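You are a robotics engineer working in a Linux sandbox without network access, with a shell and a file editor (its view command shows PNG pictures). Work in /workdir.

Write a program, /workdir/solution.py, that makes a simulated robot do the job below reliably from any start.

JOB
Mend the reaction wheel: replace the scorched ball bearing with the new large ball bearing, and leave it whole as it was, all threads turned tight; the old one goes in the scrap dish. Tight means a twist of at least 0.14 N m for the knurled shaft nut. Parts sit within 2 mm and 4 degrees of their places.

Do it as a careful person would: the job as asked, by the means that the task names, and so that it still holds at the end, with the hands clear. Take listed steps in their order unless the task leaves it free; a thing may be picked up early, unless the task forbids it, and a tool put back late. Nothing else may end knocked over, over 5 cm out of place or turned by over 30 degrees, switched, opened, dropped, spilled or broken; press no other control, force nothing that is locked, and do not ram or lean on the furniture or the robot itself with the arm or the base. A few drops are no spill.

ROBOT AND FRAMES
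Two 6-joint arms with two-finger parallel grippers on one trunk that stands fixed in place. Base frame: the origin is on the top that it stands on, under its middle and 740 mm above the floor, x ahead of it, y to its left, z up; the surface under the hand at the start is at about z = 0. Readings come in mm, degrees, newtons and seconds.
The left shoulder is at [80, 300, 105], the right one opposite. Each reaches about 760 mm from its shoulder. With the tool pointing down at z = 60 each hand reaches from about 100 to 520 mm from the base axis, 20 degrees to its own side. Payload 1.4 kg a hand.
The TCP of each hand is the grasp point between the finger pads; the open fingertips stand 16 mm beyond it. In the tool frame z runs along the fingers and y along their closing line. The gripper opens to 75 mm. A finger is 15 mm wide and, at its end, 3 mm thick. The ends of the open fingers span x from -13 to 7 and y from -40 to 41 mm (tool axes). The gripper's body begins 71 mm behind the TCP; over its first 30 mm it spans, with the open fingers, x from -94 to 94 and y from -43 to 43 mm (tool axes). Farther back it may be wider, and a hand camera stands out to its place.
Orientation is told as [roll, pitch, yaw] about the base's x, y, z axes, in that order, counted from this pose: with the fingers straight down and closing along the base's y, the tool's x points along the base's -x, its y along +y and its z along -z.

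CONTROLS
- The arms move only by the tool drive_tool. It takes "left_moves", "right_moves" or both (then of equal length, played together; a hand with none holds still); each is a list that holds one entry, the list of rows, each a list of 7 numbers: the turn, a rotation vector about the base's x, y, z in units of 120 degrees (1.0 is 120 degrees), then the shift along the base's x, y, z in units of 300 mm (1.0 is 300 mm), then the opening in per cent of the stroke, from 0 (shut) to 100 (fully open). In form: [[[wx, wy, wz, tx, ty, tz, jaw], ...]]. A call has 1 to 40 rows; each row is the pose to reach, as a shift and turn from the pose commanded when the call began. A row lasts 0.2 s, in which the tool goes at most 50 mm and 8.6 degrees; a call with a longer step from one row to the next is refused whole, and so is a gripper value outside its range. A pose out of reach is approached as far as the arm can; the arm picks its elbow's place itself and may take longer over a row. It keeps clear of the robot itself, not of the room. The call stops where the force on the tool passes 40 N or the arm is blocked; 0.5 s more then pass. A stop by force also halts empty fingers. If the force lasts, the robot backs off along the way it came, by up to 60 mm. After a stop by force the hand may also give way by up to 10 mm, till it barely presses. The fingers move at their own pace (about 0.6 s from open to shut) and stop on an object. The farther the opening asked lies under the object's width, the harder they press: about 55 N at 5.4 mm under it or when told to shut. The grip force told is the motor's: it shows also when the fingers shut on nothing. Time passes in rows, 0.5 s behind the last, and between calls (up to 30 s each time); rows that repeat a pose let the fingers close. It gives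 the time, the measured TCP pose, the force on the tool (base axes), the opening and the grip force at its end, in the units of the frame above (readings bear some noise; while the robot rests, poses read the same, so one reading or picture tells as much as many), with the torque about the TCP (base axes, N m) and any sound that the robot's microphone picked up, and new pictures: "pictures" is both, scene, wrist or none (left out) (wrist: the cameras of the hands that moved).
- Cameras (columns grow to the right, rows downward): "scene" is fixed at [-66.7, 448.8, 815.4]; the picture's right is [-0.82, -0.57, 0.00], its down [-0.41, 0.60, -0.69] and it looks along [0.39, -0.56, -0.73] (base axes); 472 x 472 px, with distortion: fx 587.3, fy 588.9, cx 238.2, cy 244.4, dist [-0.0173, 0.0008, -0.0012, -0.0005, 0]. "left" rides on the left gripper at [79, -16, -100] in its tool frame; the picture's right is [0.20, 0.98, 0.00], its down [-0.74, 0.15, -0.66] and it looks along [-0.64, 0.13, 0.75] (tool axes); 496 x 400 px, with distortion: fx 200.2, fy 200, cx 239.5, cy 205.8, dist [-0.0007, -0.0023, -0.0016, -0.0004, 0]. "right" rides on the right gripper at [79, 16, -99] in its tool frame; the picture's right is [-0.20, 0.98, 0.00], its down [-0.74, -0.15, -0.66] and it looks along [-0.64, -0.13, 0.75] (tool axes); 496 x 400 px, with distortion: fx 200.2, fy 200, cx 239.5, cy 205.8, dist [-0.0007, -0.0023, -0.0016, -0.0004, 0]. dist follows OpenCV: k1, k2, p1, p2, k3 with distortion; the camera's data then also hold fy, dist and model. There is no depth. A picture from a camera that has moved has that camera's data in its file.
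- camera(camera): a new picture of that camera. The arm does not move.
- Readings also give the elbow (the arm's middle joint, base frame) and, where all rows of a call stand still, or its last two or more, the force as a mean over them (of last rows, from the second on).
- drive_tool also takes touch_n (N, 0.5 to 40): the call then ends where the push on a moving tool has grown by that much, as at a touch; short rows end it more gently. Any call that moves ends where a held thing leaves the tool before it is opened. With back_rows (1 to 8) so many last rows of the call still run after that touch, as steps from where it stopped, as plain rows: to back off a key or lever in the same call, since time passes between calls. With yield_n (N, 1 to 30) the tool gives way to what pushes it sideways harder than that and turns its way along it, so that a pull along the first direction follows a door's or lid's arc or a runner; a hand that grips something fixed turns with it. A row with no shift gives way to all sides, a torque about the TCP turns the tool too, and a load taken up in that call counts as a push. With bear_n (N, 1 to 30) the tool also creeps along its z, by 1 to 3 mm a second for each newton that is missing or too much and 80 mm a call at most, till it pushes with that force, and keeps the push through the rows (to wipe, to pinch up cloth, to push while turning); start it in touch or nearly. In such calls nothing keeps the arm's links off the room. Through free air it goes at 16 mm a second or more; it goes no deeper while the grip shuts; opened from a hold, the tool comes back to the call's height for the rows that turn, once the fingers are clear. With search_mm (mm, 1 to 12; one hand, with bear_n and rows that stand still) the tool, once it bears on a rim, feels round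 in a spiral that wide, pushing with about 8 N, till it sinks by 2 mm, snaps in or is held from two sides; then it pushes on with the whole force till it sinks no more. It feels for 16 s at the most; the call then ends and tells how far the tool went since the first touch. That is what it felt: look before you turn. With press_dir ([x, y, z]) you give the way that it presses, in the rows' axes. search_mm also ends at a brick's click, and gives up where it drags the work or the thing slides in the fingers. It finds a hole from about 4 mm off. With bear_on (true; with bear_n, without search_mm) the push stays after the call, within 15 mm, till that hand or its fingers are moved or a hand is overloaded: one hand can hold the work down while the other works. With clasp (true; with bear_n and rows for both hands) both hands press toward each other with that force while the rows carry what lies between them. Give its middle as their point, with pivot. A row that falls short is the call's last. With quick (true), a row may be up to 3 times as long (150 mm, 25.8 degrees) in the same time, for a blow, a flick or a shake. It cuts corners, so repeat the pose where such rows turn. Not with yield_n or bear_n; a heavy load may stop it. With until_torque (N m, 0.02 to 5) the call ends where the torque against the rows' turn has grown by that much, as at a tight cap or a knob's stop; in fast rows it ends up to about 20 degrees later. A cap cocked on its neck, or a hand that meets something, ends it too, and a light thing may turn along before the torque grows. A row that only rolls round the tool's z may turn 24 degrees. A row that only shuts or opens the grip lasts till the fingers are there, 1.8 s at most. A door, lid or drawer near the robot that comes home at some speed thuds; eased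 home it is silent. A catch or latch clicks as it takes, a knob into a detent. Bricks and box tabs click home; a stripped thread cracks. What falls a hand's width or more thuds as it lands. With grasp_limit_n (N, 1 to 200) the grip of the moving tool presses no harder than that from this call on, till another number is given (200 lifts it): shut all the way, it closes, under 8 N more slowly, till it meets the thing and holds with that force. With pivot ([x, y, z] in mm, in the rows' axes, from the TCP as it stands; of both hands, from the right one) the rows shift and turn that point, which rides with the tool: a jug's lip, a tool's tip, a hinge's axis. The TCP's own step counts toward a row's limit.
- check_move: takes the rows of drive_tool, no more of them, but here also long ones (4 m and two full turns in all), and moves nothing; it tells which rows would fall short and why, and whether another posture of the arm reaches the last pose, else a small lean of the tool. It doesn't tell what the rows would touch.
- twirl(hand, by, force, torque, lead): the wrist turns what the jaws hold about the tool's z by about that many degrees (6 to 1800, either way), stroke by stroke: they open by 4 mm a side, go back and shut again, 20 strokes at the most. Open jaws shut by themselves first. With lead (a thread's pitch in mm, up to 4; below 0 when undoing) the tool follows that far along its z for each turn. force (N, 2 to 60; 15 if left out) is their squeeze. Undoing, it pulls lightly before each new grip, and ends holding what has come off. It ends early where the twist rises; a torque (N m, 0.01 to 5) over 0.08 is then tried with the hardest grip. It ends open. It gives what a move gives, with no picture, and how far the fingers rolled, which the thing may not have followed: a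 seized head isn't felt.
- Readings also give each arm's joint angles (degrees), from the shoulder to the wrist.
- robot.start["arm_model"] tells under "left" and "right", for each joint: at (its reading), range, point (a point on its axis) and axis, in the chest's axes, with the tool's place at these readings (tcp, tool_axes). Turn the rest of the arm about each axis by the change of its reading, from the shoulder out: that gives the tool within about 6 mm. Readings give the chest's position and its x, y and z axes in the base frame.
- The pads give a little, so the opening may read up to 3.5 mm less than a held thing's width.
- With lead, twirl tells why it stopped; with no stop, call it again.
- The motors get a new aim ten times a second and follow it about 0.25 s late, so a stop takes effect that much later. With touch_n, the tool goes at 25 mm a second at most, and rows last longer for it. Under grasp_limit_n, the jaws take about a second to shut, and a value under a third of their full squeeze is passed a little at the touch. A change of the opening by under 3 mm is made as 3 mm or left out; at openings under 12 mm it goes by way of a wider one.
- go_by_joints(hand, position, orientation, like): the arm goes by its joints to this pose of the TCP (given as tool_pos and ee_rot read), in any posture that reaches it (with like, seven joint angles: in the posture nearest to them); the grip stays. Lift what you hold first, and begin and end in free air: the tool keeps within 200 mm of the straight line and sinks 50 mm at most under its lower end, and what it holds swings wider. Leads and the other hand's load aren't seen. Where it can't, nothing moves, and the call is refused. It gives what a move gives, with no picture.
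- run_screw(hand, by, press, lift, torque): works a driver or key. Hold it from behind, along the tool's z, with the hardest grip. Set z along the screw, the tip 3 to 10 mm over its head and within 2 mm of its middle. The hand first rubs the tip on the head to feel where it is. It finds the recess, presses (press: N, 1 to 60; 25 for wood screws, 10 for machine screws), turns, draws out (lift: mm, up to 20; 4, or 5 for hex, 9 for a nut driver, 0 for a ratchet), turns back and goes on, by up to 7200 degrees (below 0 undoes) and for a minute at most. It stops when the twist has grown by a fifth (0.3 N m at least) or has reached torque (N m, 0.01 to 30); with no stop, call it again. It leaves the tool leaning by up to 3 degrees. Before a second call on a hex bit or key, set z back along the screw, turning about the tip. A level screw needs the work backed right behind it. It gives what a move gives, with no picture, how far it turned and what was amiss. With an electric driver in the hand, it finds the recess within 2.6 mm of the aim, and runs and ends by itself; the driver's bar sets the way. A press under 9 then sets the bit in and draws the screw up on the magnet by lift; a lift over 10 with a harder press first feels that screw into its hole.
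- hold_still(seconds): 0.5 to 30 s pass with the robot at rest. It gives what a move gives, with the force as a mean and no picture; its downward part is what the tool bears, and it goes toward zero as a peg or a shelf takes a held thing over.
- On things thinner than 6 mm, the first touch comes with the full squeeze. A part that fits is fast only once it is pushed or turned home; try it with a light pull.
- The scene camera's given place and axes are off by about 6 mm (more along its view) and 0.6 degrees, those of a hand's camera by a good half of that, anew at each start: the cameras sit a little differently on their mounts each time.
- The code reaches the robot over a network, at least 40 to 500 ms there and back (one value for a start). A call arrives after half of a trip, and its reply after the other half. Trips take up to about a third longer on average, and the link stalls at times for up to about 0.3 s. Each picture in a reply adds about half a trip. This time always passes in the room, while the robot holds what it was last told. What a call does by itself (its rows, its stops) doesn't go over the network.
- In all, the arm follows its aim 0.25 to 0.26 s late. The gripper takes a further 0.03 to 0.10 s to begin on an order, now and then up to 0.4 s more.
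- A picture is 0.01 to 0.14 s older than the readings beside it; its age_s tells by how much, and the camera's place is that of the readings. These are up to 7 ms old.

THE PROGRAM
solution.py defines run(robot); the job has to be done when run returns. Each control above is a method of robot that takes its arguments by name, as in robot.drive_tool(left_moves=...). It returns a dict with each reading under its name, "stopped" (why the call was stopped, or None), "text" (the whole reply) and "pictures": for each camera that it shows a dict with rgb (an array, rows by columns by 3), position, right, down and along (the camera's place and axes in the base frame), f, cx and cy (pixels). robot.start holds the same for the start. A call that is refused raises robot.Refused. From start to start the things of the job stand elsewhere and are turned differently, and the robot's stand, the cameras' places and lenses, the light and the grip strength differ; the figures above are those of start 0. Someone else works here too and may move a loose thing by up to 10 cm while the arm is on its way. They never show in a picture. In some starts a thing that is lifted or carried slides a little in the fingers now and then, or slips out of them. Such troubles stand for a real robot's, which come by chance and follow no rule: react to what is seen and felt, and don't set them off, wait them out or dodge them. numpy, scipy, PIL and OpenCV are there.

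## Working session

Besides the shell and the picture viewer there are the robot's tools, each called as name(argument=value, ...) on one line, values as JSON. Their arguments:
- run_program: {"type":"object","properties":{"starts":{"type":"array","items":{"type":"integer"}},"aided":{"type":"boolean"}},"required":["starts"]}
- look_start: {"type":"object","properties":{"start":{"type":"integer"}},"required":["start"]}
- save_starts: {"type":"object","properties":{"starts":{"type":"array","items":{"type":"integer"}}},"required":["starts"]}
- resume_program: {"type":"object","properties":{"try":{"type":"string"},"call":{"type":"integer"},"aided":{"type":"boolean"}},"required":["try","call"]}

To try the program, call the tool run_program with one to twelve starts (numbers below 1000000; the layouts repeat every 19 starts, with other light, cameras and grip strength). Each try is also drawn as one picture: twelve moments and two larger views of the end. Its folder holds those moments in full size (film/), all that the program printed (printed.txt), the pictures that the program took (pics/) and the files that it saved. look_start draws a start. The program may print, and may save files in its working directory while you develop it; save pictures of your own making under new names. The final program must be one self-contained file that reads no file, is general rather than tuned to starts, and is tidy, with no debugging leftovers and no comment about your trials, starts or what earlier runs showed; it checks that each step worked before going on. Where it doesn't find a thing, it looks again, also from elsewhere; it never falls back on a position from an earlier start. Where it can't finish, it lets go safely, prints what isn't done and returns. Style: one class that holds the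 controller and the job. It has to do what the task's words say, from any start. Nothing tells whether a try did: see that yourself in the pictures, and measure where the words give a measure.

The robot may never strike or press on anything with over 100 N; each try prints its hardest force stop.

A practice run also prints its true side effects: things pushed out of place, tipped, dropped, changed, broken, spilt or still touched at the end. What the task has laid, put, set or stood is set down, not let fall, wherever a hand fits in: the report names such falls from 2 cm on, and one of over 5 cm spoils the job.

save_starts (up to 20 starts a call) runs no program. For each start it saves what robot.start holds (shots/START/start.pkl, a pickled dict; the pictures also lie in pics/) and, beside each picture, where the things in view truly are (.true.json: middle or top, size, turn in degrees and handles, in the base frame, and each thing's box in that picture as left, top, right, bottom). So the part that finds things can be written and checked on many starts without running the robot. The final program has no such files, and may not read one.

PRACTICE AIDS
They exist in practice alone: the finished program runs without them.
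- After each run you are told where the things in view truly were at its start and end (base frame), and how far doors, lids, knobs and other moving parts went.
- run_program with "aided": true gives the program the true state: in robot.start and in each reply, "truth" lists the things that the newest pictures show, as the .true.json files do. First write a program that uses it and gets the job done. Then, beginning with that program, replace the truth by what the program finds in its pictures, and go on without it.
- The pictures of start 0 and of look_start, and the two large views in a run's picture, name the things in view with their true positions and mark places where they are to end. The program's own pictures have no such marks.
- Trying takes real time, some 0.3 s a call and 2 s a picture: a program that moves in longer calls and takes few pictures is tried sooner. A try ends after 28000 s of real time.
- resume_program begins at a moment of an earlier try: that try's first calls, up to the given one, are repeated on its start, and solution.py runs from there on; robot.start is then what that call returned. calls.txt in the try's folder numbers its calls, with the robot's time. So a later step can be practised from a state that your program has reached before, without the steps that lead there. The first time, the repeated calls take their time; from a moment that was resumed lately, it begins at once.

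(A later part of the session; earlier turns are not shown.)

```bash
cd /workdir/dev; cat p2_eye.py
```

```text
    # ---------------------------------------------------------------- seeing

    def snap(self):
        """The newest picture of the hand's camera, in linear light with the table as white."""
        if self.hand not in self.now['pictures']:
            self.call('camera', camera=self.hand)
        picture = self.now['pictures'].pop(self.hand)
        if self.mount is None:
            axes = np.transpose([picture['right'], picture['down'], picture['along']])
            self.mount = np.linalg.inv(self.read_pose(self.hand)) @ pose(
                picture['position'], Rotation.from_matrix(axes).as_matrix())
        image = (picture['rgb'].astype(np.float32) / 255) ** 2.2
        pixels = image[::4, ::4].reshape(-1, 3)
        light = pixels @ LIGHT
        white = np.median(pixels[light >= np.percentile(light, 75)], axis=0)
        return SimpleNamespace(
            image=image / white, q=self.q, width=self.width, held=self.held,
            matrix=np.array([[picture['f'], 0, picture['cx']],
                             [0, picture.get('fy', picture['f']), picture['cy']], [0, 0, 1]]),
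            dist=np.array(picture.get('dist', np.zeros(5)), float))

    def orient(self, view):
        """Place a view's camera by the arm's model as it stands, and mask the hand in it."""
        view.tool = self.true_chain(view.q)[0]
        view.camera = view.tool @ self.mount
        view.eye = view.camera[:3, 3]
        view.blind = self.shade(view, [carry(view.tool, c) for c in self.hand_pieces(view.width)])
        return view

    @staticmethod
    def hand_pieces(width):
        """Corners of convex pieces that make up the hand, in tool axes."""
        pieces = [box(BODY)]
        for side in (1, -1):
            sections = [box([(x, 7), (side * width / 2, side * (width / 2 + thick)), (z,)])
                        for z, x, thick in FINGER_SECTIONS]
            pieces += [np.vstack(pair) for pair in zip(sections, sections[1:])]
        return pieces

    @staticmethod
    def project(view, points):
        local = (np.asarray(points, float) - view.eye) @ view.camera[:3, :3]
        x, y = np.moveaxis(local[..., :2] / np.maximum(local[..., 2:], 1.0), -1, 0)
        k1, k2, p1, p2, k3 = view.dist
        r = np.minimum(x * x + y * y, 3.5)
        gain = 1 + r * (k1 + r * (k2 + r * k3))
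        bent = np.stack([x * gain + 2 * p1 * x * y + p2 * (r + 2 * x * x),
                         y * gain + p1 * (r + 2 * y * y) + 2 * p2 * x * y], -1)
        return bent * np.diag(view.matrix)[:2] + view.matrix[:2, 2]

    @staticmethod
    def ground(view, pixels, height):
        """Where the rays through pixels meet a level plane; far away for those that rise."""
        flat = cv2.undistortPoints(np.reshape(pixels, (-1, 1, 2)).astype(float), view.matrix,
                                   view.dist)[:, 0]
        rays = np.c_[flat, np.ones(len(flat))] @ view.camera[:3, :3].T
        return view.eye + rays * (height - view.eye[2]) / np.minimum(rays[:, 2:], -1e-3)

    def shade(self, view, pieces, margin=2):
        """A mask of what convex pieces cover in a view."""
        mask = np.zeros(view.image.shape[:2], np.uint8)
        for piece in pieces:
            corners = np.clip(self.project(view, piece), -3e4, 3e4).round().astype(np.int32)
            cv2.fillConvexPoly(mask, cv2.convexHull(corners), 1)
        return cv2.dilate(mask, np.ones((2 * margin + 1,) * 2, np.uint8))

    @staticmethod
    def sample(image, pixels, border=0.0, mode=cv2.INTER_LINEAR):
        grid = pixels.astype(np.float32).reshape(-1, pixels.shape[-2], 2)
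        values = cv2.remap(image, grid, None, mode, borderValue=(border,) * 4)
        return values.reshape(pixels.shape[:-1] + image.shape[2:])

    def hides(self, mask, pixels):
        inner = np.pad(mask[4:-4, 4:-4], 4, constant_values=1)
        return self.sample(inner, pixels, 1, cv2.INTER_NEAREST) > 0

    def trace(self, view, frame, outline):
        """An outline's points in the base frame and in the picture, with its normals there."""
        edges = outline(carry(np.linalg.inv(frame), view.eye))
        points = carry(frame, edges[:, :3])
        pixels = self.project(view, points)
        along = unit(self.project(view, carry(frame, edges[:, :3] + 0.2 * edges[:, 3:])) - pixels)
        return points, pixels, along[:, ::-1] * [-1, 1]

    def scan(self, view, frame, outline, plane, blind, shifts):
        """The one of these shifts that lays an outline on the strongest rising edges."""
        points, _, normals = self.trace(view, frame, outline)
        pixels = self.project(view, points + shifts[:, None])
        smooth = np.sqrt(np.maximum(cv2.GaussianBlur(plane, (0, 0), 0.8), 0) + 0.01)
        low, high = (self.sample(smooth, pixels + step * normals) for step in (-1.5, 1.5))
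        scores = (np.clip(high - low, -0.1, 0.25) * ~self.hides(blind, pixels)).mean(axis=1)
        return nudge(frame, np.r_[shifts[scores.argmax()], 0, 0, 0]), scores.max()

    def fit(self, view, frame, doubt, outline, plane, blind, is_edge, reaches=(4, 2.5, 1.5, 1.5)):
        """Move a pose till its outline lies on the picture's edges; doubt is its covariance."""
        twist, prior = np.zeros(6), np.linalg.inv(doubt)
        for reach in reaches:
            start = nudge(frame, twist)
            points, pixels, normals = self.trace(view, start, outline)
            steps = np.arange(-reach - 3, reach + 3.01, 0.5)
            across = pixels[:, None] + steps[:, None] * normals[:, None]
            along = (normals[:, ::-1] * [0.7, -0.7])[:, None]
            values = sum(self.sample(plane, across + k * along, mode=cv2.INTER_CUBIC)
                         for k in (-1, 0, 1)) / 3
            slope = ndimage.gaussian_filter1d(values, 1.5, axis=1, order=1)
            rows, peak = np.arange(len(points)), slope[:, 6:-6].argmax(axis=1) + 6
            a, b, c = (slope[rows, peak + k] for k in (-1, 0, 1))
            offset = steps[peak] + 0.25 * (a - c) / np.minimum(a - 2 * b + c, -1e-9)
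            shown = ~self.hides(blind, pixels)
            good = shown & (b >= a) & (b >= c) & is_edge(values[rows, peak - 4],
                                                         values[rows, peak + 4])
            pull = np.stack([((self.project(view, points + 0.05 * axis) - pixels) * normals).sum(1)
                             for axis in np.eye(3)], -1) / 0.05
            jacobian = np.c_[pull, np.radians(np.cross(points - start[:3, 3], pull))][good]
            offset, change = offset[good], np.zeros(6)
            for loose in (4, 2, 1, 1, 1):
                miss = offset - jacobian @ change
                weight = 1 / (0.3 ** 2 * (1 + (miss / (0.2 * reach * loose)) ** 2))
                known = jacobian.T @ (jacobian * weight[:, None]) + prior
                change = np.linalg.solve(known, jacobian.T @ (weight * offset) - prior @ twist)
            twist = twist + change
        count = int((np.abs(offset - jacobian @ change) < 0.5).sum())
        return SimpleNamespace(pose=nudge(frame, twist), doubt=np.linalg.inv(known), count=count,
                               share=count / max(shown.sum(), 1))

    def fit_fingers(self, view):
        """Find the camera's true place on the hand from the fingers' outlines."""
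        edges = []
        for side in (1, -1):
            corners = (FINGER_EDGE + [0, view.width / 2, 0]) * [1, side, 1]
            corners[-1] = corners[-2] + 0.65 * (corners[-1] - corners[-2])
            for start, end, count in zip(corners, corners[1:], (12, 3, 2, 8, 8)):
                edges.append(stroke(start, end, count) * [1, 1, 1, -side, -side, -side])
        edges = np.vstack(edges)
        self.orient(view)
        plane, blind = view.image @ LIGHT, np.zeros_like(view.blind)
        shifts = box([np.arange(-14, 14.1)] * 2 + [(-6, 0, 6)]) @ view.camera[:3, :3].T
        rough = self.scan(view, view.tool, lambda eye: edges, plane, blind, shifts)[0]
        found = self.fit(view, rough, np.diag([25.0] * 3 + [1e-4] * 3), lambda eye: edges, plane,
                         blind, lambda low, high: (low < 0.35 * high) & (high > 0.2))
        return carry(np.linalg.inv(view.tool), found.pose[:3, 3]), found.count

    @staticmethod
    def jig_outline(eye):
        edges = []
        for start, end in zip(PLATE, np.roll(PLATE, -1, axis=0)):
            faces_eye = (start + end) @ (eye[:2] - start) > 0
            height = 0 if faces_eye else PLATE_TOP
            edges += [stroke([*a, height], [*b, height], 20) for a, b in
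                      ((start, start + 0.55 * (end - start)), (start + 0.45 * (end - start), end))]
        for start, end, count in zip(LABEL, np.roll(LABEL, -1, axis=0), (3, 30, 3, 30)):
            edges.append(stroke([*start, PLATE_TOP + 0.2], [*end, PLATE_TOP + 0.2], count))
        return np.vstack(edges)

    @staticmethod
    def part_outline(name, eye):
        """The round edges of a part that show to an eye at that place in the part's frame."""
        part, edges = PARTS[name], []
        face = -1 if part.under and eye[2] < part.top / 2 else 1
        for height, radius, side in part.rings if face > 0 else part.under:
            points = ring(height if face > 0 else part.top - height, radius, side * face)
            normals = UP + part.slope * unit(points[:, :3] * [1, 1, 0])
            facing = ((eye - points[:, :3]) * normals).sum(axis=1)
            edges.append(points[facing >= min(facing.max(), 0)] if part.slope else points)
        if part.lip and (face < 0 or not part.under):
            points = ring(0, part.lip, -face)
            edges.append(points[((eye - points[:, :3]) * unit(points[:, :3])).sum(axis=1) > 35])
        return np.vstack(edges)

    def on_shaft(self, name, height=None):
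        """A part's pose in the wheel: at a height over its seat, or where it is known to be."""
        height = self.stack[name] if height is None else height
        return self.jig @ pose(UP * (PARTS[name].seat + height))

    def behind_load(self, view):
        """A mask of what the hand and its load hide."""
        if not view.held:
            return view.blind
        load = carry(view.tool @ view.held.pose, solid(PARTS[view.held.name].profile))
        return view.blind | self.shade(view, [load], 3)

    def fit_jig(self, view, reaches=(6, 3, 2, 1.5)):
        """Fit the jig's plate and label; also give the fit's slope along the unknowns."""
        self.orient(view)
        pieces = [carry(self.jig, solid(TRAY))]
        pieces += [carry(self.on_shaft(name), solid(PARTS[name].profile)) for name in self.stack]
        lever = np.eye(6)
        lever[:3, 3:] = np.radians(np.cross(np.eye(3), self.jig[:3, 3] - view.tool[:3, 3])).T
        hand = np.c_[self.true_chain(view.q)[1], np.kron(np.eye(2), view.tool[:3, :3]), np.eye(6)]
        slope = np.c_[-lever @ hand, np.eye(6)[:, [0, 1, 5]]]
        found = self.fit(view, self.jig, slope @ self.doubt @ slope.T, self.jig_outline,
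                         view.image @ LIGHT, self.behind_load(view) | self.shade(view, pieces, 3),
                         lambda low, high: (low < 0.12 * high) & (high > 0.2), reaches)
        return found, slope

    def register(self, view, reaches=(6, 3, 2, 1.5)):
        """Correct the arm's model by the jig in a view; tell whether the jig was seen."""
        keep = np.ones(21)
        keep[12:18] = np.exp(-np.abs(view.q - self.q_seen).max() / 40)
        drift = (1 - keep[12] ** 2) * np.square([1] * 3 + [0.3] * 3)
        self.error *= keep
        self.doubt *= np.outer(keep, keep)
        self.doubt[12:18, 12:18] += np.diag(drift + np.square([0.3] * 3 + [0.1] * 3))
        self.q_seen = view.q
        found, slope = self.fit_jig(view, reaches)
        if found.count < 30 or found.share <= 0.45:
            return False
        before = slope @ self.doubt @ slope.T
        gain = self.doubt @ slope.T @ np.linalg.inv(before)
        seen = np.linalg.inv(view.tool) @ found.pose
        for _ in range(3):
            self.error += gain @ gap(self.true_chain(view.q)[0] @ seen, self.jig)
        self.doubt += gain @ (found.doubt - before) @ gain.T
        self.orient(view)
        return True

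    def look(self):
        view = self.snap()
        self.register(view)
        return view

    def scan_part(self, view, name, frame, shifts):
        return self.scan(view, frame, partial(self.part_outline, name),
                         view.image @ PARTS[name].channel, view.blind, shifts)

    def refit(self, view, name, frame, doubt):
        part = PARTS[name]
        found = self.fit(view, frame, doubt, partial(self.part_outline, name),
                         view.image @ part.channel, view.blind,
                         lambda low, high: high - low > part.step)
        found.good = found.count >= 14 and found.share > 0.35
        return found

    def fit_part(self, view, name, frame, spread, span=0):
        """Fit a part near a pose; spread: its doubt sideways, in height and in tilt."""
        if span:
            steps = np.arange(-span, span + 0.1, max(0.8, span / 25))
            frame = self.scan_part(view, name, frame, box([steps, steps, [0]]))[0]
        side, height, tilt = spread
        axes = linalg.block_diag(np.eye(3), frame[:3, :3])
        doubt = axes @ np.diag(np.square([side, side, height, tilt, tilt, 0.01])) @ axes.T
        return self.refit(view, name, frame, doubt)

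    def nut_hole(self, view, frame):
        """The middle of the dark hole in the nut's top, taken to be at that pose's height."""
        edges, plane = ring(*PARTS['nut'].rings[0]), view.image @ LIGHT
        steps = np.arange(-4, 4.1, 0.5)
        frame = self.scan(view, frame, lambda eye: edges, plane, view.blind,
                          box([steps, steps, [0]]))[0]
        found = self.fit(view, frame, np.diag(np.square([2, 2] + [0.01] * 4)), lambda eye: edges,
                         plane, view.blind, lambda low, high: low < 0.7 * high, (2, 1.5))
        return carry(found.pose, UP * PARTS['nut'].top) if found.count >= 12 else None

    def nut_height(self, view, guess):
        """The nut's height over its seat, or None if it is not seen on the shaft's axis."""
        hole = self.nut_hole(view, self.on_shaft('nut', guess))
        if hole is None:
            return None
        ray, aside = hole - view.eye, (hole - self.jig[:3, 3])[:2]
        back = aside @ ray[:2] / (ray[:2] @ ray[:2])
        return guess - back * ray[2] if np.linalg.norm(aside - back * ray[:2]) < 0.9 else None

    def shaft_height(self, view, name):
        """How far over its seat a view shows a part on the shaft, or None if it isn't there."""
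        if name == 'nut':
            heights = [self.nut_height(view, guess) for guess in (2, 6)]
            return next((height for height in heights if height is not None), None)
        shifts = box([[0], [0], np.arange(-2, SHAFT_TIP - PARTS[name].seat, 0.8)])
        frame = self.scan_part(view, name, self.on_shaft(name, 0), shifts)[0]
        found = self.fit_part(view, name, frame, (0.3, 2, 1.5))
        if not found.good or np.linalg.norm(found.pose[:2, 3] - self.jig[:2, 3]) > 4:
            return None
        rim = carry(found.pose, circle(*PARTS[name].profile[0]))[:, 2]
        return max(rim.mean(), rim.max() - 1.5) - PARTS[name].seat

    def blobs(self, view, colour, height):
        """The outlines of all patches of a colour, as points on a level plane."""
        mask = colour(*np.moveaxis(cv2.GaussianBlur(view.image, (0, 0), 0.6), -1, 0))
        mask = cv2.morphologyEx((mask & (view.blind == 0)).astype(np.uint8), cv2.MORPH_CLOSE,
                                np.ones((3, 3), np.uint8))
        for contour in cv2.findContours(mask, cv2.RETR_EXTERNAL, cv2.CHAIN_APPROX_NONE)[0]:
            if len(contour) >= 6:
                points = self.ground(view, contour, height)[:, :2]
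                if np.linalg.norm(points - self.column, axis=1).max() < 780:
                    yield points.astype(np.float32)

    def patches(self, view, name):
        """The middles of patches that may be a part's face, at the height that this has upright."""
        (_, inner, _), (height, outer, _) = PARTS[name].rings
        for points in self.blobs(view, PARTS[name].colour, height):
            middle, size = cv2.minEnclosingCircle(points)
            ray = np.r_[middle, height] - view.eye
            if (0.65 * inner < size < 2.4 * (inner if name == 'nut' else outer)
                    and ray @ view.camera[:3, 2] > 30 and np.linalg.norm(ray) < 480):
                yield np.r_[middle, height]

    def colours(self, view, frame, height, radius):
        """The colours round a circle on a part, as far as they show."""
        pixels = self.project(view, carry(frame, circle(height, radius, 24)))[None]
        return self.sample(view.image, pixels)[~self.hides(view.blind, pixels)]

    def looks_like(self, view, name, frame):
        """Whether the face between a part's rings has the looks that it should have."""
        part = PARTS[name]
        (high, inner, _), (low, outer, _) = part.rings
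        if part.under and carry(np.linalg.inv(frame), view.eye)[2] < part.top / 2:
            high = low = part.top - high
        if name != 'nut':
            face = self.colours(view, frame, (high + low) / 2, (inner + outer) / 2)
            return len(face) > 8 and part.colour(*face.T).mean() > 0.4
        hole, face, rim = (self.colours(view, frame, high, radius) for radius in (2, 6.3, 10))
        return (min(map(len, (hole, face, rim))) > 12 and hole.mean() < 0.4 * face.mean()
                and face.std() < 0.3 * face.mean() and np.ptp(rim.mean(axis=0)) < 0.3 * rim.mean())

    def shows_collar(self, view, frame):
        """Whether the nut's face in view has the dark crescent that its collar casts."""
        eye = carry(np.linalg.inv(frame), view.eye)
        rays = unit(circle(0, 1, 24))
        rays = rays[rays @ unit(eye * [1, 1, 0]) > 0.6]
        points = rays * np.arange(6.5, 11.6, 0.5)[:, None, None] + UP * 14 * (eye[2] > 7)
        light = self.sample(view.image @ LIGHT, self.project(view, carry(frame, points)))
        return np.median(light.min(axis=0) / (light[0] + 1e-3)) < 0.72

    def sightings(self, view, name):
        """Fits of a part in a view: as it lay before, and flat on the table at each patch."""
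        starts = [self.places[name]] if name in self.places else []
        flat = turned_over(name, np.eye(4)) if starts and starts[0][2, 2] < 0 else np.eye(4)
        starts += [pose(middle * [1, 1, 0]) @ flat for middle in self.patches(view, name)
                   if not self.on_jig(middle, 0)]
        fits = [self.fit_part(view, name, start, (4, 2.5, 0.3), 7 + PARTS[name].rings[1][1] / 2)
                for start in starts if (start[:3, 3] - view.eye) @ view.camera[:3, 2] > 30]
        return [found for found in fits if found.count >= 22 and found.share > 0.42
                and self.looks_like(view, name, found.pose)]

    def lies(self, name, eye, ray):
        """All poses in which a dropped part may show a face along a ray."""
        part = PARTS[name]
        height = part.rings[1][0]
        for tilt, count in TILTS if part.under else TILTS[:3]:
            for direction in np.arange(count) * 360 / count:
                axes = turn(turn(UP * direction)[:, 0] * tilt)
                level = height * axes[2, 2] + part.radius * np.sin(np.radians(tilt))
                for ledge in (0, *LEDGES) if angle(axes[:, 2], -ray) < 72 else ():
                    face = eye + ray * (ledge + level - eye[2]) / ray[2]
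                    central = np.linalg.norm((face - self.jig[:3, 3])[:2]) < part.radius + 57
                    if (not self.on_jig(face, -10) if ledge == 0 else
                            self.on_jig(face, 10) if ledge == LEDGES[0] else central):
                        yield pose(face - height * axes[:, 2], axes)

    def guesses(self, view, name):
        """Fits of a part in a view, however it may lie; the best come first."""
        steps = np.arange(-4, 4.1) * PARTS[name].radius / 15
        shifts, fits = box([steps, steps, [0]]) @ view.camera[:3, :3].T, []
        for middle in self.patches(view, name):
            tries = [self.scan_part(view, name, frame, shifts)
                     for frame in self.lies(name, view.eye, middle - view.eye)
                     if not self.on_leaflet(frame[:3, 3])]
            for frame, _ in sorted(tries, key=lambda pair: -pair[1])[:4]:
                found = self.fit_part(view, name, frame, (5, 6, 10))
                if name == 'nut' and self.shows_collar(view, found.pose):
                    found = self.fit_part(view, name, turned_over(name, found.pose), (5, 6, 10))
                if found.count >= 20 and found.good and self.looks_like(view, name, found.pose):
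                    fits.append(found)
        return sorted(fits, key=lambda found: -found.count)

    def agreed_pose(self, views, name):
        """The pose of a part that fits several views best, or None if none fits two of them."""
        options = []
        for found in (found for view in views for found in self.guesses(view, name)[:6]):
            counts = []
            for view in views * 2:
                found = self.refit(view, name, found.pose, found.doubt + 0.3 * np.eye(6))
                counts.append(found.count * (found.good
                                             and self.looks_like(view, name, found.pose)))
            if np.count_nonzero(counts[len(views):]) >= 2:
                options.append((sum(counts[len(views):]), found.pose))
        return max(options, key=lambda option: option[0], default=(0, None))[1]

    def on_jig(self, point, margin):
        local = carry(np.linalg.inv(self.jig), [*point[:2], 0])[:2]
        return bool(np.all(np.abs(local) < PLATE.max(axis=0) + margin))

    def on_leaflet(self, point):
        return point[0] > self.jig[0, 3] + LEAFLET_GAP and any(
            x < point[0] and abs(y - point[1]) < radius for x, y, radius, _ in self.wall)

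    def see_dish(self, view):
        """The scrap dish's pose as fitted in a view, or None."""
        def outline(eye):
            return silhouette(box(DISH.spans), eye)

        plane, blind, fits = view.image @ NOT_RED, self.behind_load(view), []
        steps = np.arange(-24, 24.1, 3)
        for points in self.blobs(view, DISH.colour, DISH.top / 2):
            middle, sides, _ = cv2.minAreaRect(points)
            if 50 < max(sides) < 220:
                rough = max((self.scan(view, pose([*middle, 0], turn(UP * yaw)), outline, plane,
                                       blind, box([steps, steps, [0]]))
                             for yaw in range(0, 180, 8)), key=lambda pair: pair[1])[0]
                fits.append(self.fit(view, rough, np.diag(np.square([6, 6, 2.5, 0.3, 0.3, 6])),
                                     outline, plane, blind, lambda low, high: low < 0.6 * high,
                                     WIDE_REACHES))
        return max((found for found in fits if found.count >= 30 and found.share > 0.35),
                   key=lambda found: found.count, default=None)

    def find_jig(self, view):
        """Look for the jig under each blue patch of the cover's size, at any turn."""
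        self.orient(view)
        cover, best = PARTS['cover'], (45, None)
        plane = view.image @ LIGHT
        steps = np.arange(-24, 24.1, 3)
        for points in self.blobs(view, is_blue, cover.seat + cover.rings[-1][0]):
            middle, size = cv2.minEnclosingCircle(points)
            if not 40 < size < 95:
                continue
            tries = [self.scan(view, pose([*middle, 0], turn(UP * yaw)), self.jig_outline, plane,
                               view.blind, box([steps, steps, [0]])) for yaw in range(-180, 180, 5)]
            for frame, _ in sorted(tries, key=lambda pair: -pair[1])[:6]:
                self.error[18:] = [*frame[:2, 3], gap(frame, np.eye(4))[5]]
                count = self.fit_jig(view, WIDE_REACHES)[0].count
                if count > best[0]:
                    best = (count, self.error[18:].copy())
        return best

    def clear_table(self, views):
        """A grid of table points, and how far each is from all that isn't plain, bare table."""
        grid = box([np.arange(0, 700, 5), np.arange(-750, 750, 5), [0]])
        clear = np.zeros(len(grid), bool)
        for view in views:
            light = np.log(cv2.GaussianBlur(view.image @ LIGHT, (0, 0), 1) + 0.01)
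            rough = cv2.morphologyEx(light, cv2.MORPH_GRADIENT, np.ones((3, 3), np.uint8))
            tint = np.ptp(cv2.blur(view.image, (3, 3)), axis=2)
            taken = (light < np.log(0.4)) | (rough > 0.1) | (tint > 0.16) | (view.blind > 0)
            pixels = self.project(view, grid).reshape(300, -1, 2)
            clear |= (~self.hides(taken.astype(np.uint8), pixels).ravel()
                      & (np.linalg.norm(grid - view.eye, axis=1) < 600))
        room = ndimage.distance_transform_edt(np.pad(clear.reshape(300, -1), 1))[1:-1, 1:-1]
        return grid, 5 * room.ravel()
```

```bash
cd /workdir/dev; cat p3_hand.py p4_job.py
```

```text
    # ---------------------------------------------------------------- reaching and carrying

    @staticmethod
    def grip_of(name, lean=0.0):
        """An upright part's pose in tool axes when it is gripped with the hand leaning outward."""
        axes = leaning(lean)
        toe = ((PAD_MIDDLE - FINGER_EDGE[1:3]) @ axes[:, 2]).max()
        return pose(PAD_MIDDLE - axes[:, 2] * (PARTS[name].toe + toe), axes)

    @staticmethod
    def lean_in(grip):
        """The outward lean of the hand that stands a gripped part upright."""
        return np.degrees(np.arctan2(-grip[0, 2], -grip[2, 2]))

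    def stance(self):
        """A grip whose foot is under the held part when that is as upright as it can be put."""
        part, grip = PARTS[self.held.name], self.held.pose
        lean = np.clip(self.lean_in(grip), *PUT_LEANS)
        axes = turn([0, lean - self.lean_in(grip), 0]) @ grip[:3, :3]
        middle = carry(grip, UP * part.top / 2)
        points = np.vstack([carry(grip, solid(part.profile)), *self.hand_pieces(self.width)[1:]])
        return pose(middle + axes[:, 2] * ((points - middle) @ axes[:, 2]).min(), axes)

    def hand_for(self, foot, grip, yaw=0.0):
        """The hand's pose that stands a gripped part upright at foot."""
        axes = turn(UP * (self.bearing_of(foot) + yaw)) @ DOWN
        axes = tilt_to(axes @ grip[:3, 2], UP) @ axes
        return pose(foot - axes @ grip[:3, 3], axes)

    def eased(self, goal, pivot, leeway=0):
        """A pose of the hand, tipped about a point and shifted outward as far as the arm needs."""
        outward, sideways, _ = turn(UP * self.bearing_of(pivot)).T
        for shift, tip in sorted(product(range(0, leeway + 1, 20), range(0, 66, 2)), key=sum):
            tipped = pose(outward * shift) @ about(pivot, turn(-sideways * tip)) @ goal
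            if self.joints_for(tipped) is not None:
                return tipped
        raise RuntimeError('a place is out of reach')

    def reach(self, foot, grip, yaw=0.0):
        return self.eased(self.hand_for(foot, grip, yaw), foot)

    def raised(self, goal, height):
        goal = pose(UP * height) @ goal
        pivot = carry(goal, self.held.pose[:3, 3] if self.held else [0, 0, 0])
        return self.eased(goal, pivot, 80)

    def yaw_of(self, grip):
        """How far the hand is rolled from facing away from the arm's column."""
        heading = turn(-UP * self.bearing_of(carry(self.tool, grip[:3, 3]))) @ self.tool[:3, 1]
        return np.degrees(np.arctan2(-heading[0], heading[1]))

    def obstacles(self, skip=None):
        """Upright cylinders (x, y, radius, top) round all that the hand has to keep off."""
        mast = self.now['chest position'][:2]
        cylinders = [(*mast, 48, 85), (*mast, 28, 900), (*self.column, 62, 900),
                     (self.column[0], -self.column[1], 62, 900), *self.wall]
        cylinders += [(*self.jig[:2, 3], radius, height) for height, radius in TRAY]
        cylinders += [(*carry(self.jig, [*corner * 0.6, 0])[:2], 46, 12) for corner in PLATE]
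        cylinders += [(*snag[:2], 50, 95) for snag in self.snags]
        stands = {**self.places, **{name: self.on_shaft(name) for name in self.stack}}
        stands.pop(skip, None)
        for name, frame in stands.items():
            if name == 'dish':
                cylinders += [(*carry(frame, [x, y, 0])[:2], 25, DISH.top)
                              for x in (-35, 0, 35) for y in (-20, 20)]
                continue
            for height, radius in PARTS[name].profile:
                rim = carry(frame, circle(height, radius, 8))
                cylinders.append((*rim.mean(axis=0)[:2], radius, rim[:, 2].max()))
        return np.array(cylinders)

    def hand_points(self, width):
        """Points all over the hand and its load, in tool axes."""
        pieces = self.hand_pieces(width) + [box(CAMERA_BODY)]
        pieces += [(box(CARRIAGE) + [0, width / 2, 0]) * [1, side, 1] for side in (1, -1)]
        points = [(piece[:, None] + share * (piece - piece[:, None])).reshape(-1, 3)
                  for piece in pieces for share in (0.25, 0.5)]
        if self.held:
            points.append(carry(self.held.pose, solid(PARTS[self.held.name].profile[:2])[::4]))
        return np.unique(np.vstack(points).round(1), axis=0)

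    @staticmethod
    def clearances(goal, points, obstacles):
        """How far points in tool axes stay from each of the obstacles."""
        points = carry(goal, points)
        aside = np.linalg.norm(points[:, None, :2] - obstacles[:, :2], axis=2) - obstacles[:, 2]
        return np.maximum(aside, points[:, 2:] - obstacles[:, 3]).min(axis=0)

    def route(self, goal):
        """Poses up, across and down to a goal. A load is kept as low as is safe."""
        move, points = gap(goal, self.tool), self.hand_points(max(self.jaw, self.width))
        if np.linalg.norm(move[:2]) < 12 and np.linalg.norm(move[3:]) < 15:
            return [goal]
        obstacles, options = self.obstacles(), []
        obstacles = obstacles[obstacles[:, 3] < 500]
        for level in (46 if self.held else 96) + np.arange(0, 73, 12):
            lifts = [level - carry(end, points)[:, 2].min() for end in (self.tool, goal)]
            start = self.raised(self.tool, lifts[0]) if lifts[0] > 3 else self.tool
            end = self.raised(goal, lifts[1]) if lifts[1] > 0 else goal
            ends = (self.solve(start, self.q)[0], self.joints_for(end, SLACK))
            room = min(self.clearances(self.true_chain(self.between(*ends, share))[0], points,
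                                       obstacles).min() for share in np.linspace(0.08, 0.92, 12))
            options.append((room - level / 12,
                            [start] * int(lifts[0] > 3) + [end] + [goal] * int(lifts[1] > 0)))
            if room > 9:
                return options[-1][1]
        return max(options, key=lambda option: option[0])[1]

    def travel(self, foot, grip, yaw=0.0):
        self.go(*self.route(self.reach(foot, grip, yaw)), pictures='wrist')

    def rise(self, height):
        """Go straight up, leaning outward where the arm needs that."""
        self.go(self.raised(self.tool, height), speed=100, free=False, pictures='wrist')

    def align(self, goal_in, side, height=None, tries=4):
        """Look and correct until the hand is at the pose that goal_in reads from the view."""
        for attempt in range(tries + 1):
            goal = goal_in(self.look())
            miss = gap(goal, self.tool)
            worst = max(np.linalg.norm(miss[:2]) / side, abs(miss[2]) / (height or 1.2 * side),
                        np.linalg.norm(miss[3:5]) / max(side, 1.2))
            if worst < 1 + 0.2 * attempt or attempt == tries:
                return
            self.go(goal, pictures='wrist')

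    def grasp(self, name, frame, squeeze=200):
        """Shut the fingers on a part that stands at frame."""
        self.set_jaw(0, grasp_limit_n=squeeze)
        if not -4 < self.width - PARTS[name].width < 1.5:
            raise RuntimeError('the %s could not be gripped' % name)
        self.held = SimpleNamespace(name=name, pose=np.linalg.inv(self.tool) @ frame)

    def release(self, spare=12):
        name, self.held = self.held.name, None
        self.set_jaw(PARTS[name].width + spare)

    def load_foot(self):
        return carry(self.tool, self.held.pose[:3, 3])

    def gauge(self, view, spread=(1.5, 1.5, 1.5)):
        """Measure how the held part sits, also if it has slid or swung between the pads."""
        name, frame = self.held.name, view.tool @ self.held.pose
        steps = np.arange(-10, 10.1)
        shifts = box([steps, [0], steps + 3]) @ view.tool[:3, :3].T
        swings = [about(PAD_MIDDLE, turn([0, swing, 0])) for swing in range(-24, 25, 6)]
        slid = max((self.scan_part(view, name, view.tool @ swing @ self.held.pose, shifts)
                    for swing in swings), key=lambda pair: pair[1])[0]
        found = self.fit_part(view, name, frame, spread, 4)
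        other = self.fit_part(view, name, slid, (2, 2, 4))
        if other.count > 1.3 * found.count + 3:
            found = other
        if found.good:
            self.held.pose = np.linalg.inv(view.tool) @ found.pose

    # ---------------------------------------------------------------- finding things

    def stand(self, direction, distance, height, lean):
        """A pose to look from; the direction counts toward the robot's middle."""
        place = self.around(direction * self.inward, distance, height)
        return self.reach(place, pose([0, 0, 0], leaning(lean)))

    def overlook(self, stand):
        self.go(stand, jaw=None if self.held else 75, pictures='wrist')
        return self.snap()

    def find_wheel(self, hand):
        """Sweep the table with one hand's camera; give the views if they show the wheel."""
        self.learn_arm('right' if hand == 'left' else 'left')
        self.go(self.stand(-48, 227, 185, 10))
        self.learn_arm(hand)
        views = [self.overlook(self.stand(direction, *HIGH_STAND))
                 for direction in (-28, 0, 30, 55, 80)]
        fits = [self.fit_fingers(view) for view in views]
        most = max(count for _, count in fits)
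        if most < 30:
            raise RuntimeError('the camera does not show the fingers')
        self.mount[:3, 3] -= np.median([shift for shift, count in fits if count > 0.8 * most], 0)
        tries = [self.find_jig(view) for view in views]
        for direction in (68, 42, 15):
            if any(place is not None for _, place in tries):
                break
            views.append(self.overlook(self.stand(direction, *SEARCH_STANDS[1])))
            tries.append(self.find_jig(views[-1]))
        best = int(np.argmax([count for count, _ in tries]))
        if tries[best][1] is None:
            return []
        self.error[18:] = tries[best][1]
        for view in [views[best]] + views[:best] + views[best + 1:]:
            self.register(view, WIDE_REACHES)
        return [self.orient(view) for view in views]

    def survey(self):
        """Find the wheel and choose the hand for it; then the dish, the bearing and bare table."""
        views = self.find_wheel('left')
        if not views or self.jig[1, 3] < -40:
            views = self.find_wheel('right')
        if not views:
            raise RuntimeError('the wheel was not found')
        self.grid, self.room = self.clear_table(views)
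        for name in ('dish', 'new bearing'):
            self.note(views, name)
        self.map_wall()
        for name in {'dish', 'new bearing'} - set(self.places):
            self.search(name)
        self.map_wall()

    def map_wall(self):
        """Take the far edge of the bare table as the foot of the leaflet, which leans back."""
        taken = (self.room == 0) & (self.grid[:, 0] > self.jig[0, 3] + 95)
        for name, frame in {'wheel': self.jig, **self.places}.items():
            size = {'wheel': 125, 'dish': 100}.get(name, 50)
            taken &= np.linalg.norm(self.grid - frame[:3, 3], axis=1) > size
        rows = np.arange(-600, 601, 30)
        feet = [self.grid[taken & (self.grid[:, 1] == y), 0].min(initial=700) for y in rows]
        self.wall = [(x + depth + 18, y, 18, 30 + 2.5 * depth)
                     for x, y in zip(ndimage.median_filter(feet, 7), rows) if x < 700
                     for depth in (0, 30, 60, 90)]

    def note(self, views, name):
        """Take a thing's place from the fit that is best and that most other fits agree with."""
        if name == 'dish':
            seen = [found for found in map(self.see_dish, views) if found]
        else:
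            seen = [found for view in views for found in self.sightings(view, name)]

        def support(found):
            return found.count + sum(other.count for other in seen if np.linalg.norm(
                other.pose[:2, 3] - found.pose[:2, 3]) < 20)

        if seen:
            self.places[name] = max(seen, key=support).pose
        return bool(seen)

    def forget(self, name):
        if name in self.places:
            self.lost_at[name] = self.places.pop(name)[:3, 3]

    def views_round(self, point):
        """Views of a point from three sides, with the fingertips as close over it as is safe."""
        obstacles, points, views = self.obstacles(), self.hand_points(75), []
        self.jaw, outward = 75, turn(UP * self.bearing_of(point))[:, 0]
        for shift, yaw in product((0, 45, -45, -90), (-60, 0, 60, 30, -30, 90, -90)):
            tips = (point + outward * shift + UP * height for height in (35, 55, 75, 95))
            goals = (self.hand_for(tip, pose(UP * 16, leaning(lean)), yaw)
                     for tip in tips for lean in (25, 12, 38, 0, -15))
            for goal in goals:
                if self.clearances(goal, points, obstacles).min() > 15 and self.is_free(goal):
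                    self.go(*self.route(goal), pictures='wrist')
                    views.append(self.look())
                    break
            if len(views) == 3:
                break
        return views

    def inspect(self, name, point):
        """Find out whether and how a part lies near a point."""
        part = PARTS[name]
        for _ in range(3):
            frame = self.agreed_pose(self.views_round(point + UP * part.top), name)
            self.places.pop(name, None)
            if frame is None:
                return False
            if name != 'nut' and frame[2, 2] < 0:
                frame = turned_over(name, frame)
            self.places[name], before, point = frame, point, self.footing(name, frame)
            if np.linalg.norm((point - before)[:2]) < 50:
                break
        return True

    def search(self, name):
        """Look for a thing from above: first round where it was last, then all over the table."""
        self.forget(name)
        last, tried = self.lost_at.get(name, self.jig[:3, 3]) * [1, 1, 0], []
        if name != 'dish' and self.inspect(name, last):
            return
        stands = [self.stand(direction, *row)
                  for row in SEARCH_STANDS for direction in range(-46, 91, 17)]
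        stands.sort(key=lambda stand: np.linalg.norm((carry(stand, [-15, 0, 100]) - last)[:2]))
        obstacles, points = self.obstacles(), self.hand_points(self.jaw)
        for stand in stands:
            if self.clearances(stand, points, obstacles).min() < 15 or not self.is_free(stand):
                continue
            self.go(*self.route(stand), pictures='wrist')
            view = self.look()
            if name == 'dish':
                if self.note([view], name):
                    return
                continue
            for point in (self.footing(name, found.pose) for found in self.guesses(view, name)[:3]):
                if all(np.linalg.norm((point - other)[:2]) > 25 for other in tried):
                    tried.append(point)
                    if self.inspect(name, point):
                        return
        raise RuntimeError('the %s was not found' % name)

    # ---------------------------------------------------------------- on the table

    @staticmethod
    def footing(name, frame):
        """Where an upright part would stand to be gripped at the same point as one at this pose."""
        core = UP * (PARTS[name].toe + 4.5)
        return carry(frame, core) - core

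    @staticmethod
    def askew(frame):
        return abs(frame[2, 2]) < np.cos(np.radians(9))

    def hold_for(self, name, frame):
        """The yaw and the grip that take a part so that it can be stood upright, with most room."""
        foot, options = self.footing(name, frame), []
        obstacles, points = self.obstacles(name), self.hand_points(PARTS[name].width + 20)
        yaws = np.arange(-105, 106, 15)
        keep_turn = 1.5 if name == 'cover' else 0.1  # the cover goes back on as it was
        if self.askew(frame):
            across = np.degrees(np.arctan2(frame[1, 2], frame[0, 2])) - self.bearing_of(foot)
            yaws = (across + np.array([0, 180])) % 360 - 180
        for lean in PICK_LEANS:
            grip = self.grip_of(name, lean)
            for yaw in yaws:
                goals = [self.hand_for(foot + UP * height, grip, yaw) for height in (0, 30)]
                needed = self.lean_in(np.linalg.inv(goals[0]) @ frame)
                room = self.clearances(goals[0], points, obstacles)
                cost = (abs(needed) + abs(needed - np.clip(needed, *PUT_LEANS))
                        + keep_turn * abs(yaw)
                        + (np.maximum(15 - room, 0) + 4 * np.maximum(3 - room, 0)).sum())
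                options.append((cost, goals, yaw, grip))
        for _, goals, yaw, grip in sorted(options, key=lambda option: option[0]):
            if self.joints_for(goals[1]) is not None and self.is_free(goals[0]):
                return yaw, grip
        raise RuntimeError('the %s is out of reach' % name)

    def hover(self, name):
        """Bring the open fingers over a loose part; give the yaw and the grip that take it."""
        part = PARTS[name]
        for _ in range(4):
            if name not in self.places:
                self.search(name)
            frame = self.places[name]
            yaw, grip = self.hold_for(name, frame)
            self.jaw = part.width + 20
            self.travel(self.footing(name, frame) + UP * (part.top - part.toe + 24), grip, yaw)
            view = self.look()
            if self.askew(frame):
                return yaw, grip
            if not self.note([view], name):
                self.forget(name)
            elif np.linalg.norm(gap(self.places[name], frame)[:3]) < 12:
                return yaw, grip
        raise RuntimeError('the %s was not found from near by' % name)

    def pick_up(self, name):
        yaw, grip = self.hover(name)

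        def goal_in(view):
            found = self.fit_part(view, name, self.places[name], (2, 1.5, 0.3), 4)
            if found.good:
                self.places[name] = found.pose
            elif angle(self.places[name][:3, 2], UP) < 9:
                raise RuntimeError('the %s is no longer under the hand' % name)
            return self.hand_for(self.footing(name, self.places[name]), grip, yaw)

        foot = self.footing(name, self.places[name])
        above = PARTS[name].top - PARTS[name].toe + 10
        self.go(*[self.hand_for(foot + UP * height, grip, yaw) for height in (above, 0.5)],
                speed=70, pictures='wrist')
        self.align(goal_in, 1.3, 1.1)
        frame = self.places[name]
        self.forget(name)
        self.grasp(name, frame)
        self.rise(18)
        self.gauge(self.look())

    def fetch(self, name):
        """Take a loose part; till it sits straight in the fingers, stand it up and take it anew."""
        for _ in range(6):
            self.pick_up(name)
            if -7 < self.lean_in(self.held.pose) < (9 if name == 'nut' else 39):
                return
            self.set_down()
        raise RuntimeError('the %s could not be stood upright' % name)

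    def parking_spot(self, name):
        """A bare place near the wheel where the hand can stand a part and take it up again."""
        radius, wheel = PARTS[name].radius, self.jig[:3, 3]
        distance = np.linalg.norm(self.grid[:, :2] - self.column, axis=1)
        spare = self.room - radius - 22
        for other, frame in self.places.items():
            size = 70 if other == 'dish' else PARTS[other].radius
            apart = 70 if 'cover' in (name, other) else 55
            spare = np.minimum(spare, np.linalg.norm(self.grid - frame[:3, 3], axis=1)
                               - radius - size - apart)
        for snag in self.snags:
            spare = np.minimum(spare, np.linalg.norm((self.grid - snag)[:, :2], axis=1) - 130)
        beyond = self.grid - wheel
        # Weighed are: tight room, the arm's reach, the mast, the leaflet and the dish's side.
        excesses = [(12, -spare), (3, np.abs(distance - 330) - 75),
                    (3, 200 - np.linalg.norm(self.grid, axis=1)), (1.5, beyond[:, 0] - 20),
                    (radius / 80, 60 + beyond[:, 1] * self.inward)]
        cost = np.linalg.norm(beyond, axis=1) + sum(weight * np.maximum(excess, 0)
                                                    for weight, excess in excesses)
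        obstacles, points = self.obstacles(), self.hand_points(PARTS[name].width + 14)
        stance = self.stance()
        stays_over = angle(self.held.pose[:3, 2], stance[:3, 2]) > 108

        def has_room(spot, grip, yaw):
            goal = self.hand_for(spot, grip, yaw)
            return self.clearances(goal, points, obstacles).min() > 8 and self.is_free(goal)

        for spot in self.grid[np.argsort(cost)[:3000:3]]:
            if has_room(spot, stance, 0) and (not stays_over or any(
                    has_room(spot, self.grip_of(name, PICK_LEANS[0]), yaw) for yaw in (-75, 75))):
                return spot
        raise RuntimeError('there is no room to put the %s down' % name)

    def set_down(self):
        """Stand the held part on a bare place: lower it till the table bears it, and let go."""
        name = self.held.name
        part, spot = PARTS[name], self.parking_spot(name)
        self.travel(spot + UP * 16, self.stance())
        self.gauge(self.look())
        stance = self.stance()
        for depth in (0, 4, 8):
            self.go(self.reach(spot - UP * depth, stance), speed=30, free=False,
                    push=-part.weight - 1)
            foot = carry(self.tool, stance[:3, 3])
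            if foot[2] > -depth - 1:
                break
        self.places[name] = pose(foot * [1, 1, 0])
        if angle(self.held.pose[:3, 2], stance[:3, 2]) > 25:
            self.forget(name)
        self.release()
        self.rise(part.top - part.toe + 16)

    def scrap(self, name):
        """Lay a part in the dish, and see it lying there."""
        if not self.held and name not in self.stack and self.lies_in_dish(name):
            return
        self.take(name)
        for _ in range(4):
            foot = self.places['dish'][:3, 3] * [1, 1, 0]
            self.travel(foot + UP * 52, self.held.pose)
            view = self.look()
            self.gauge(view)
            if not self.note([view], 'dish'):
                self.search('dish')
            elif np.linalg.norm(self.places['dish'][:2, 3] - foot[:2]) < 25:
                break
        else:
            raise RuntimeError('the dish was not found from near by')
        foot, grip = carry(self.places['dish'], UP * DISH.floor), self.held.pose
        points = np.vstack([carry(grip, solid(PARTS[name].profile)),
                            *self.hand_pieces(self.width)[1:]])
        lift = foot[2] - carry(self.reach(foot, grip), points)[:, 2].min()
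        self.go(*[self.reach(foot + UP * (lift + height), grip) for height in (28, 2)], speed=60)
        if self.load_foot()[2] > foot[2] + lift + 5:
            self.go(self.reach(foot + UP * lift, grip), speed=30, free=False)
        self.places[name] = pose([*self.load_foot()[:2], foot[2]])
        self.release(8)
        if not self.lies_in_dish(name):
            raise RuntimeError('the %s is not seen in the dish' % name)

    def lies_in_dish(self, name):
        """Look whether a part has the dish's colour all round it."""
        if name not in self.places:
            self.search(name)
        if self.on_jig(self.places[name][:3, 3], 20):
            return False
        self.travel(self.places[name][:3, 3] * [1, 1, 0] + UP * 56, self.grip_of(name))
        return self.in_dish(self.look(), name)

    def in_dish(self, view, name):
        hulls = [cv2.convexHull(points) for points in self.blobs(view, DISH.colour, DISH.floor)]
        circles = map(cv2.minEnclosingCircle, self.blobs(view, PARTS[name].colour, DISH.floor))
        return any(11 < size < 40 and cv2.pointPolygonTest(hull, middle, True) > size / 2 + 4
                   for middle, size in circles for hull in hulls)
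```

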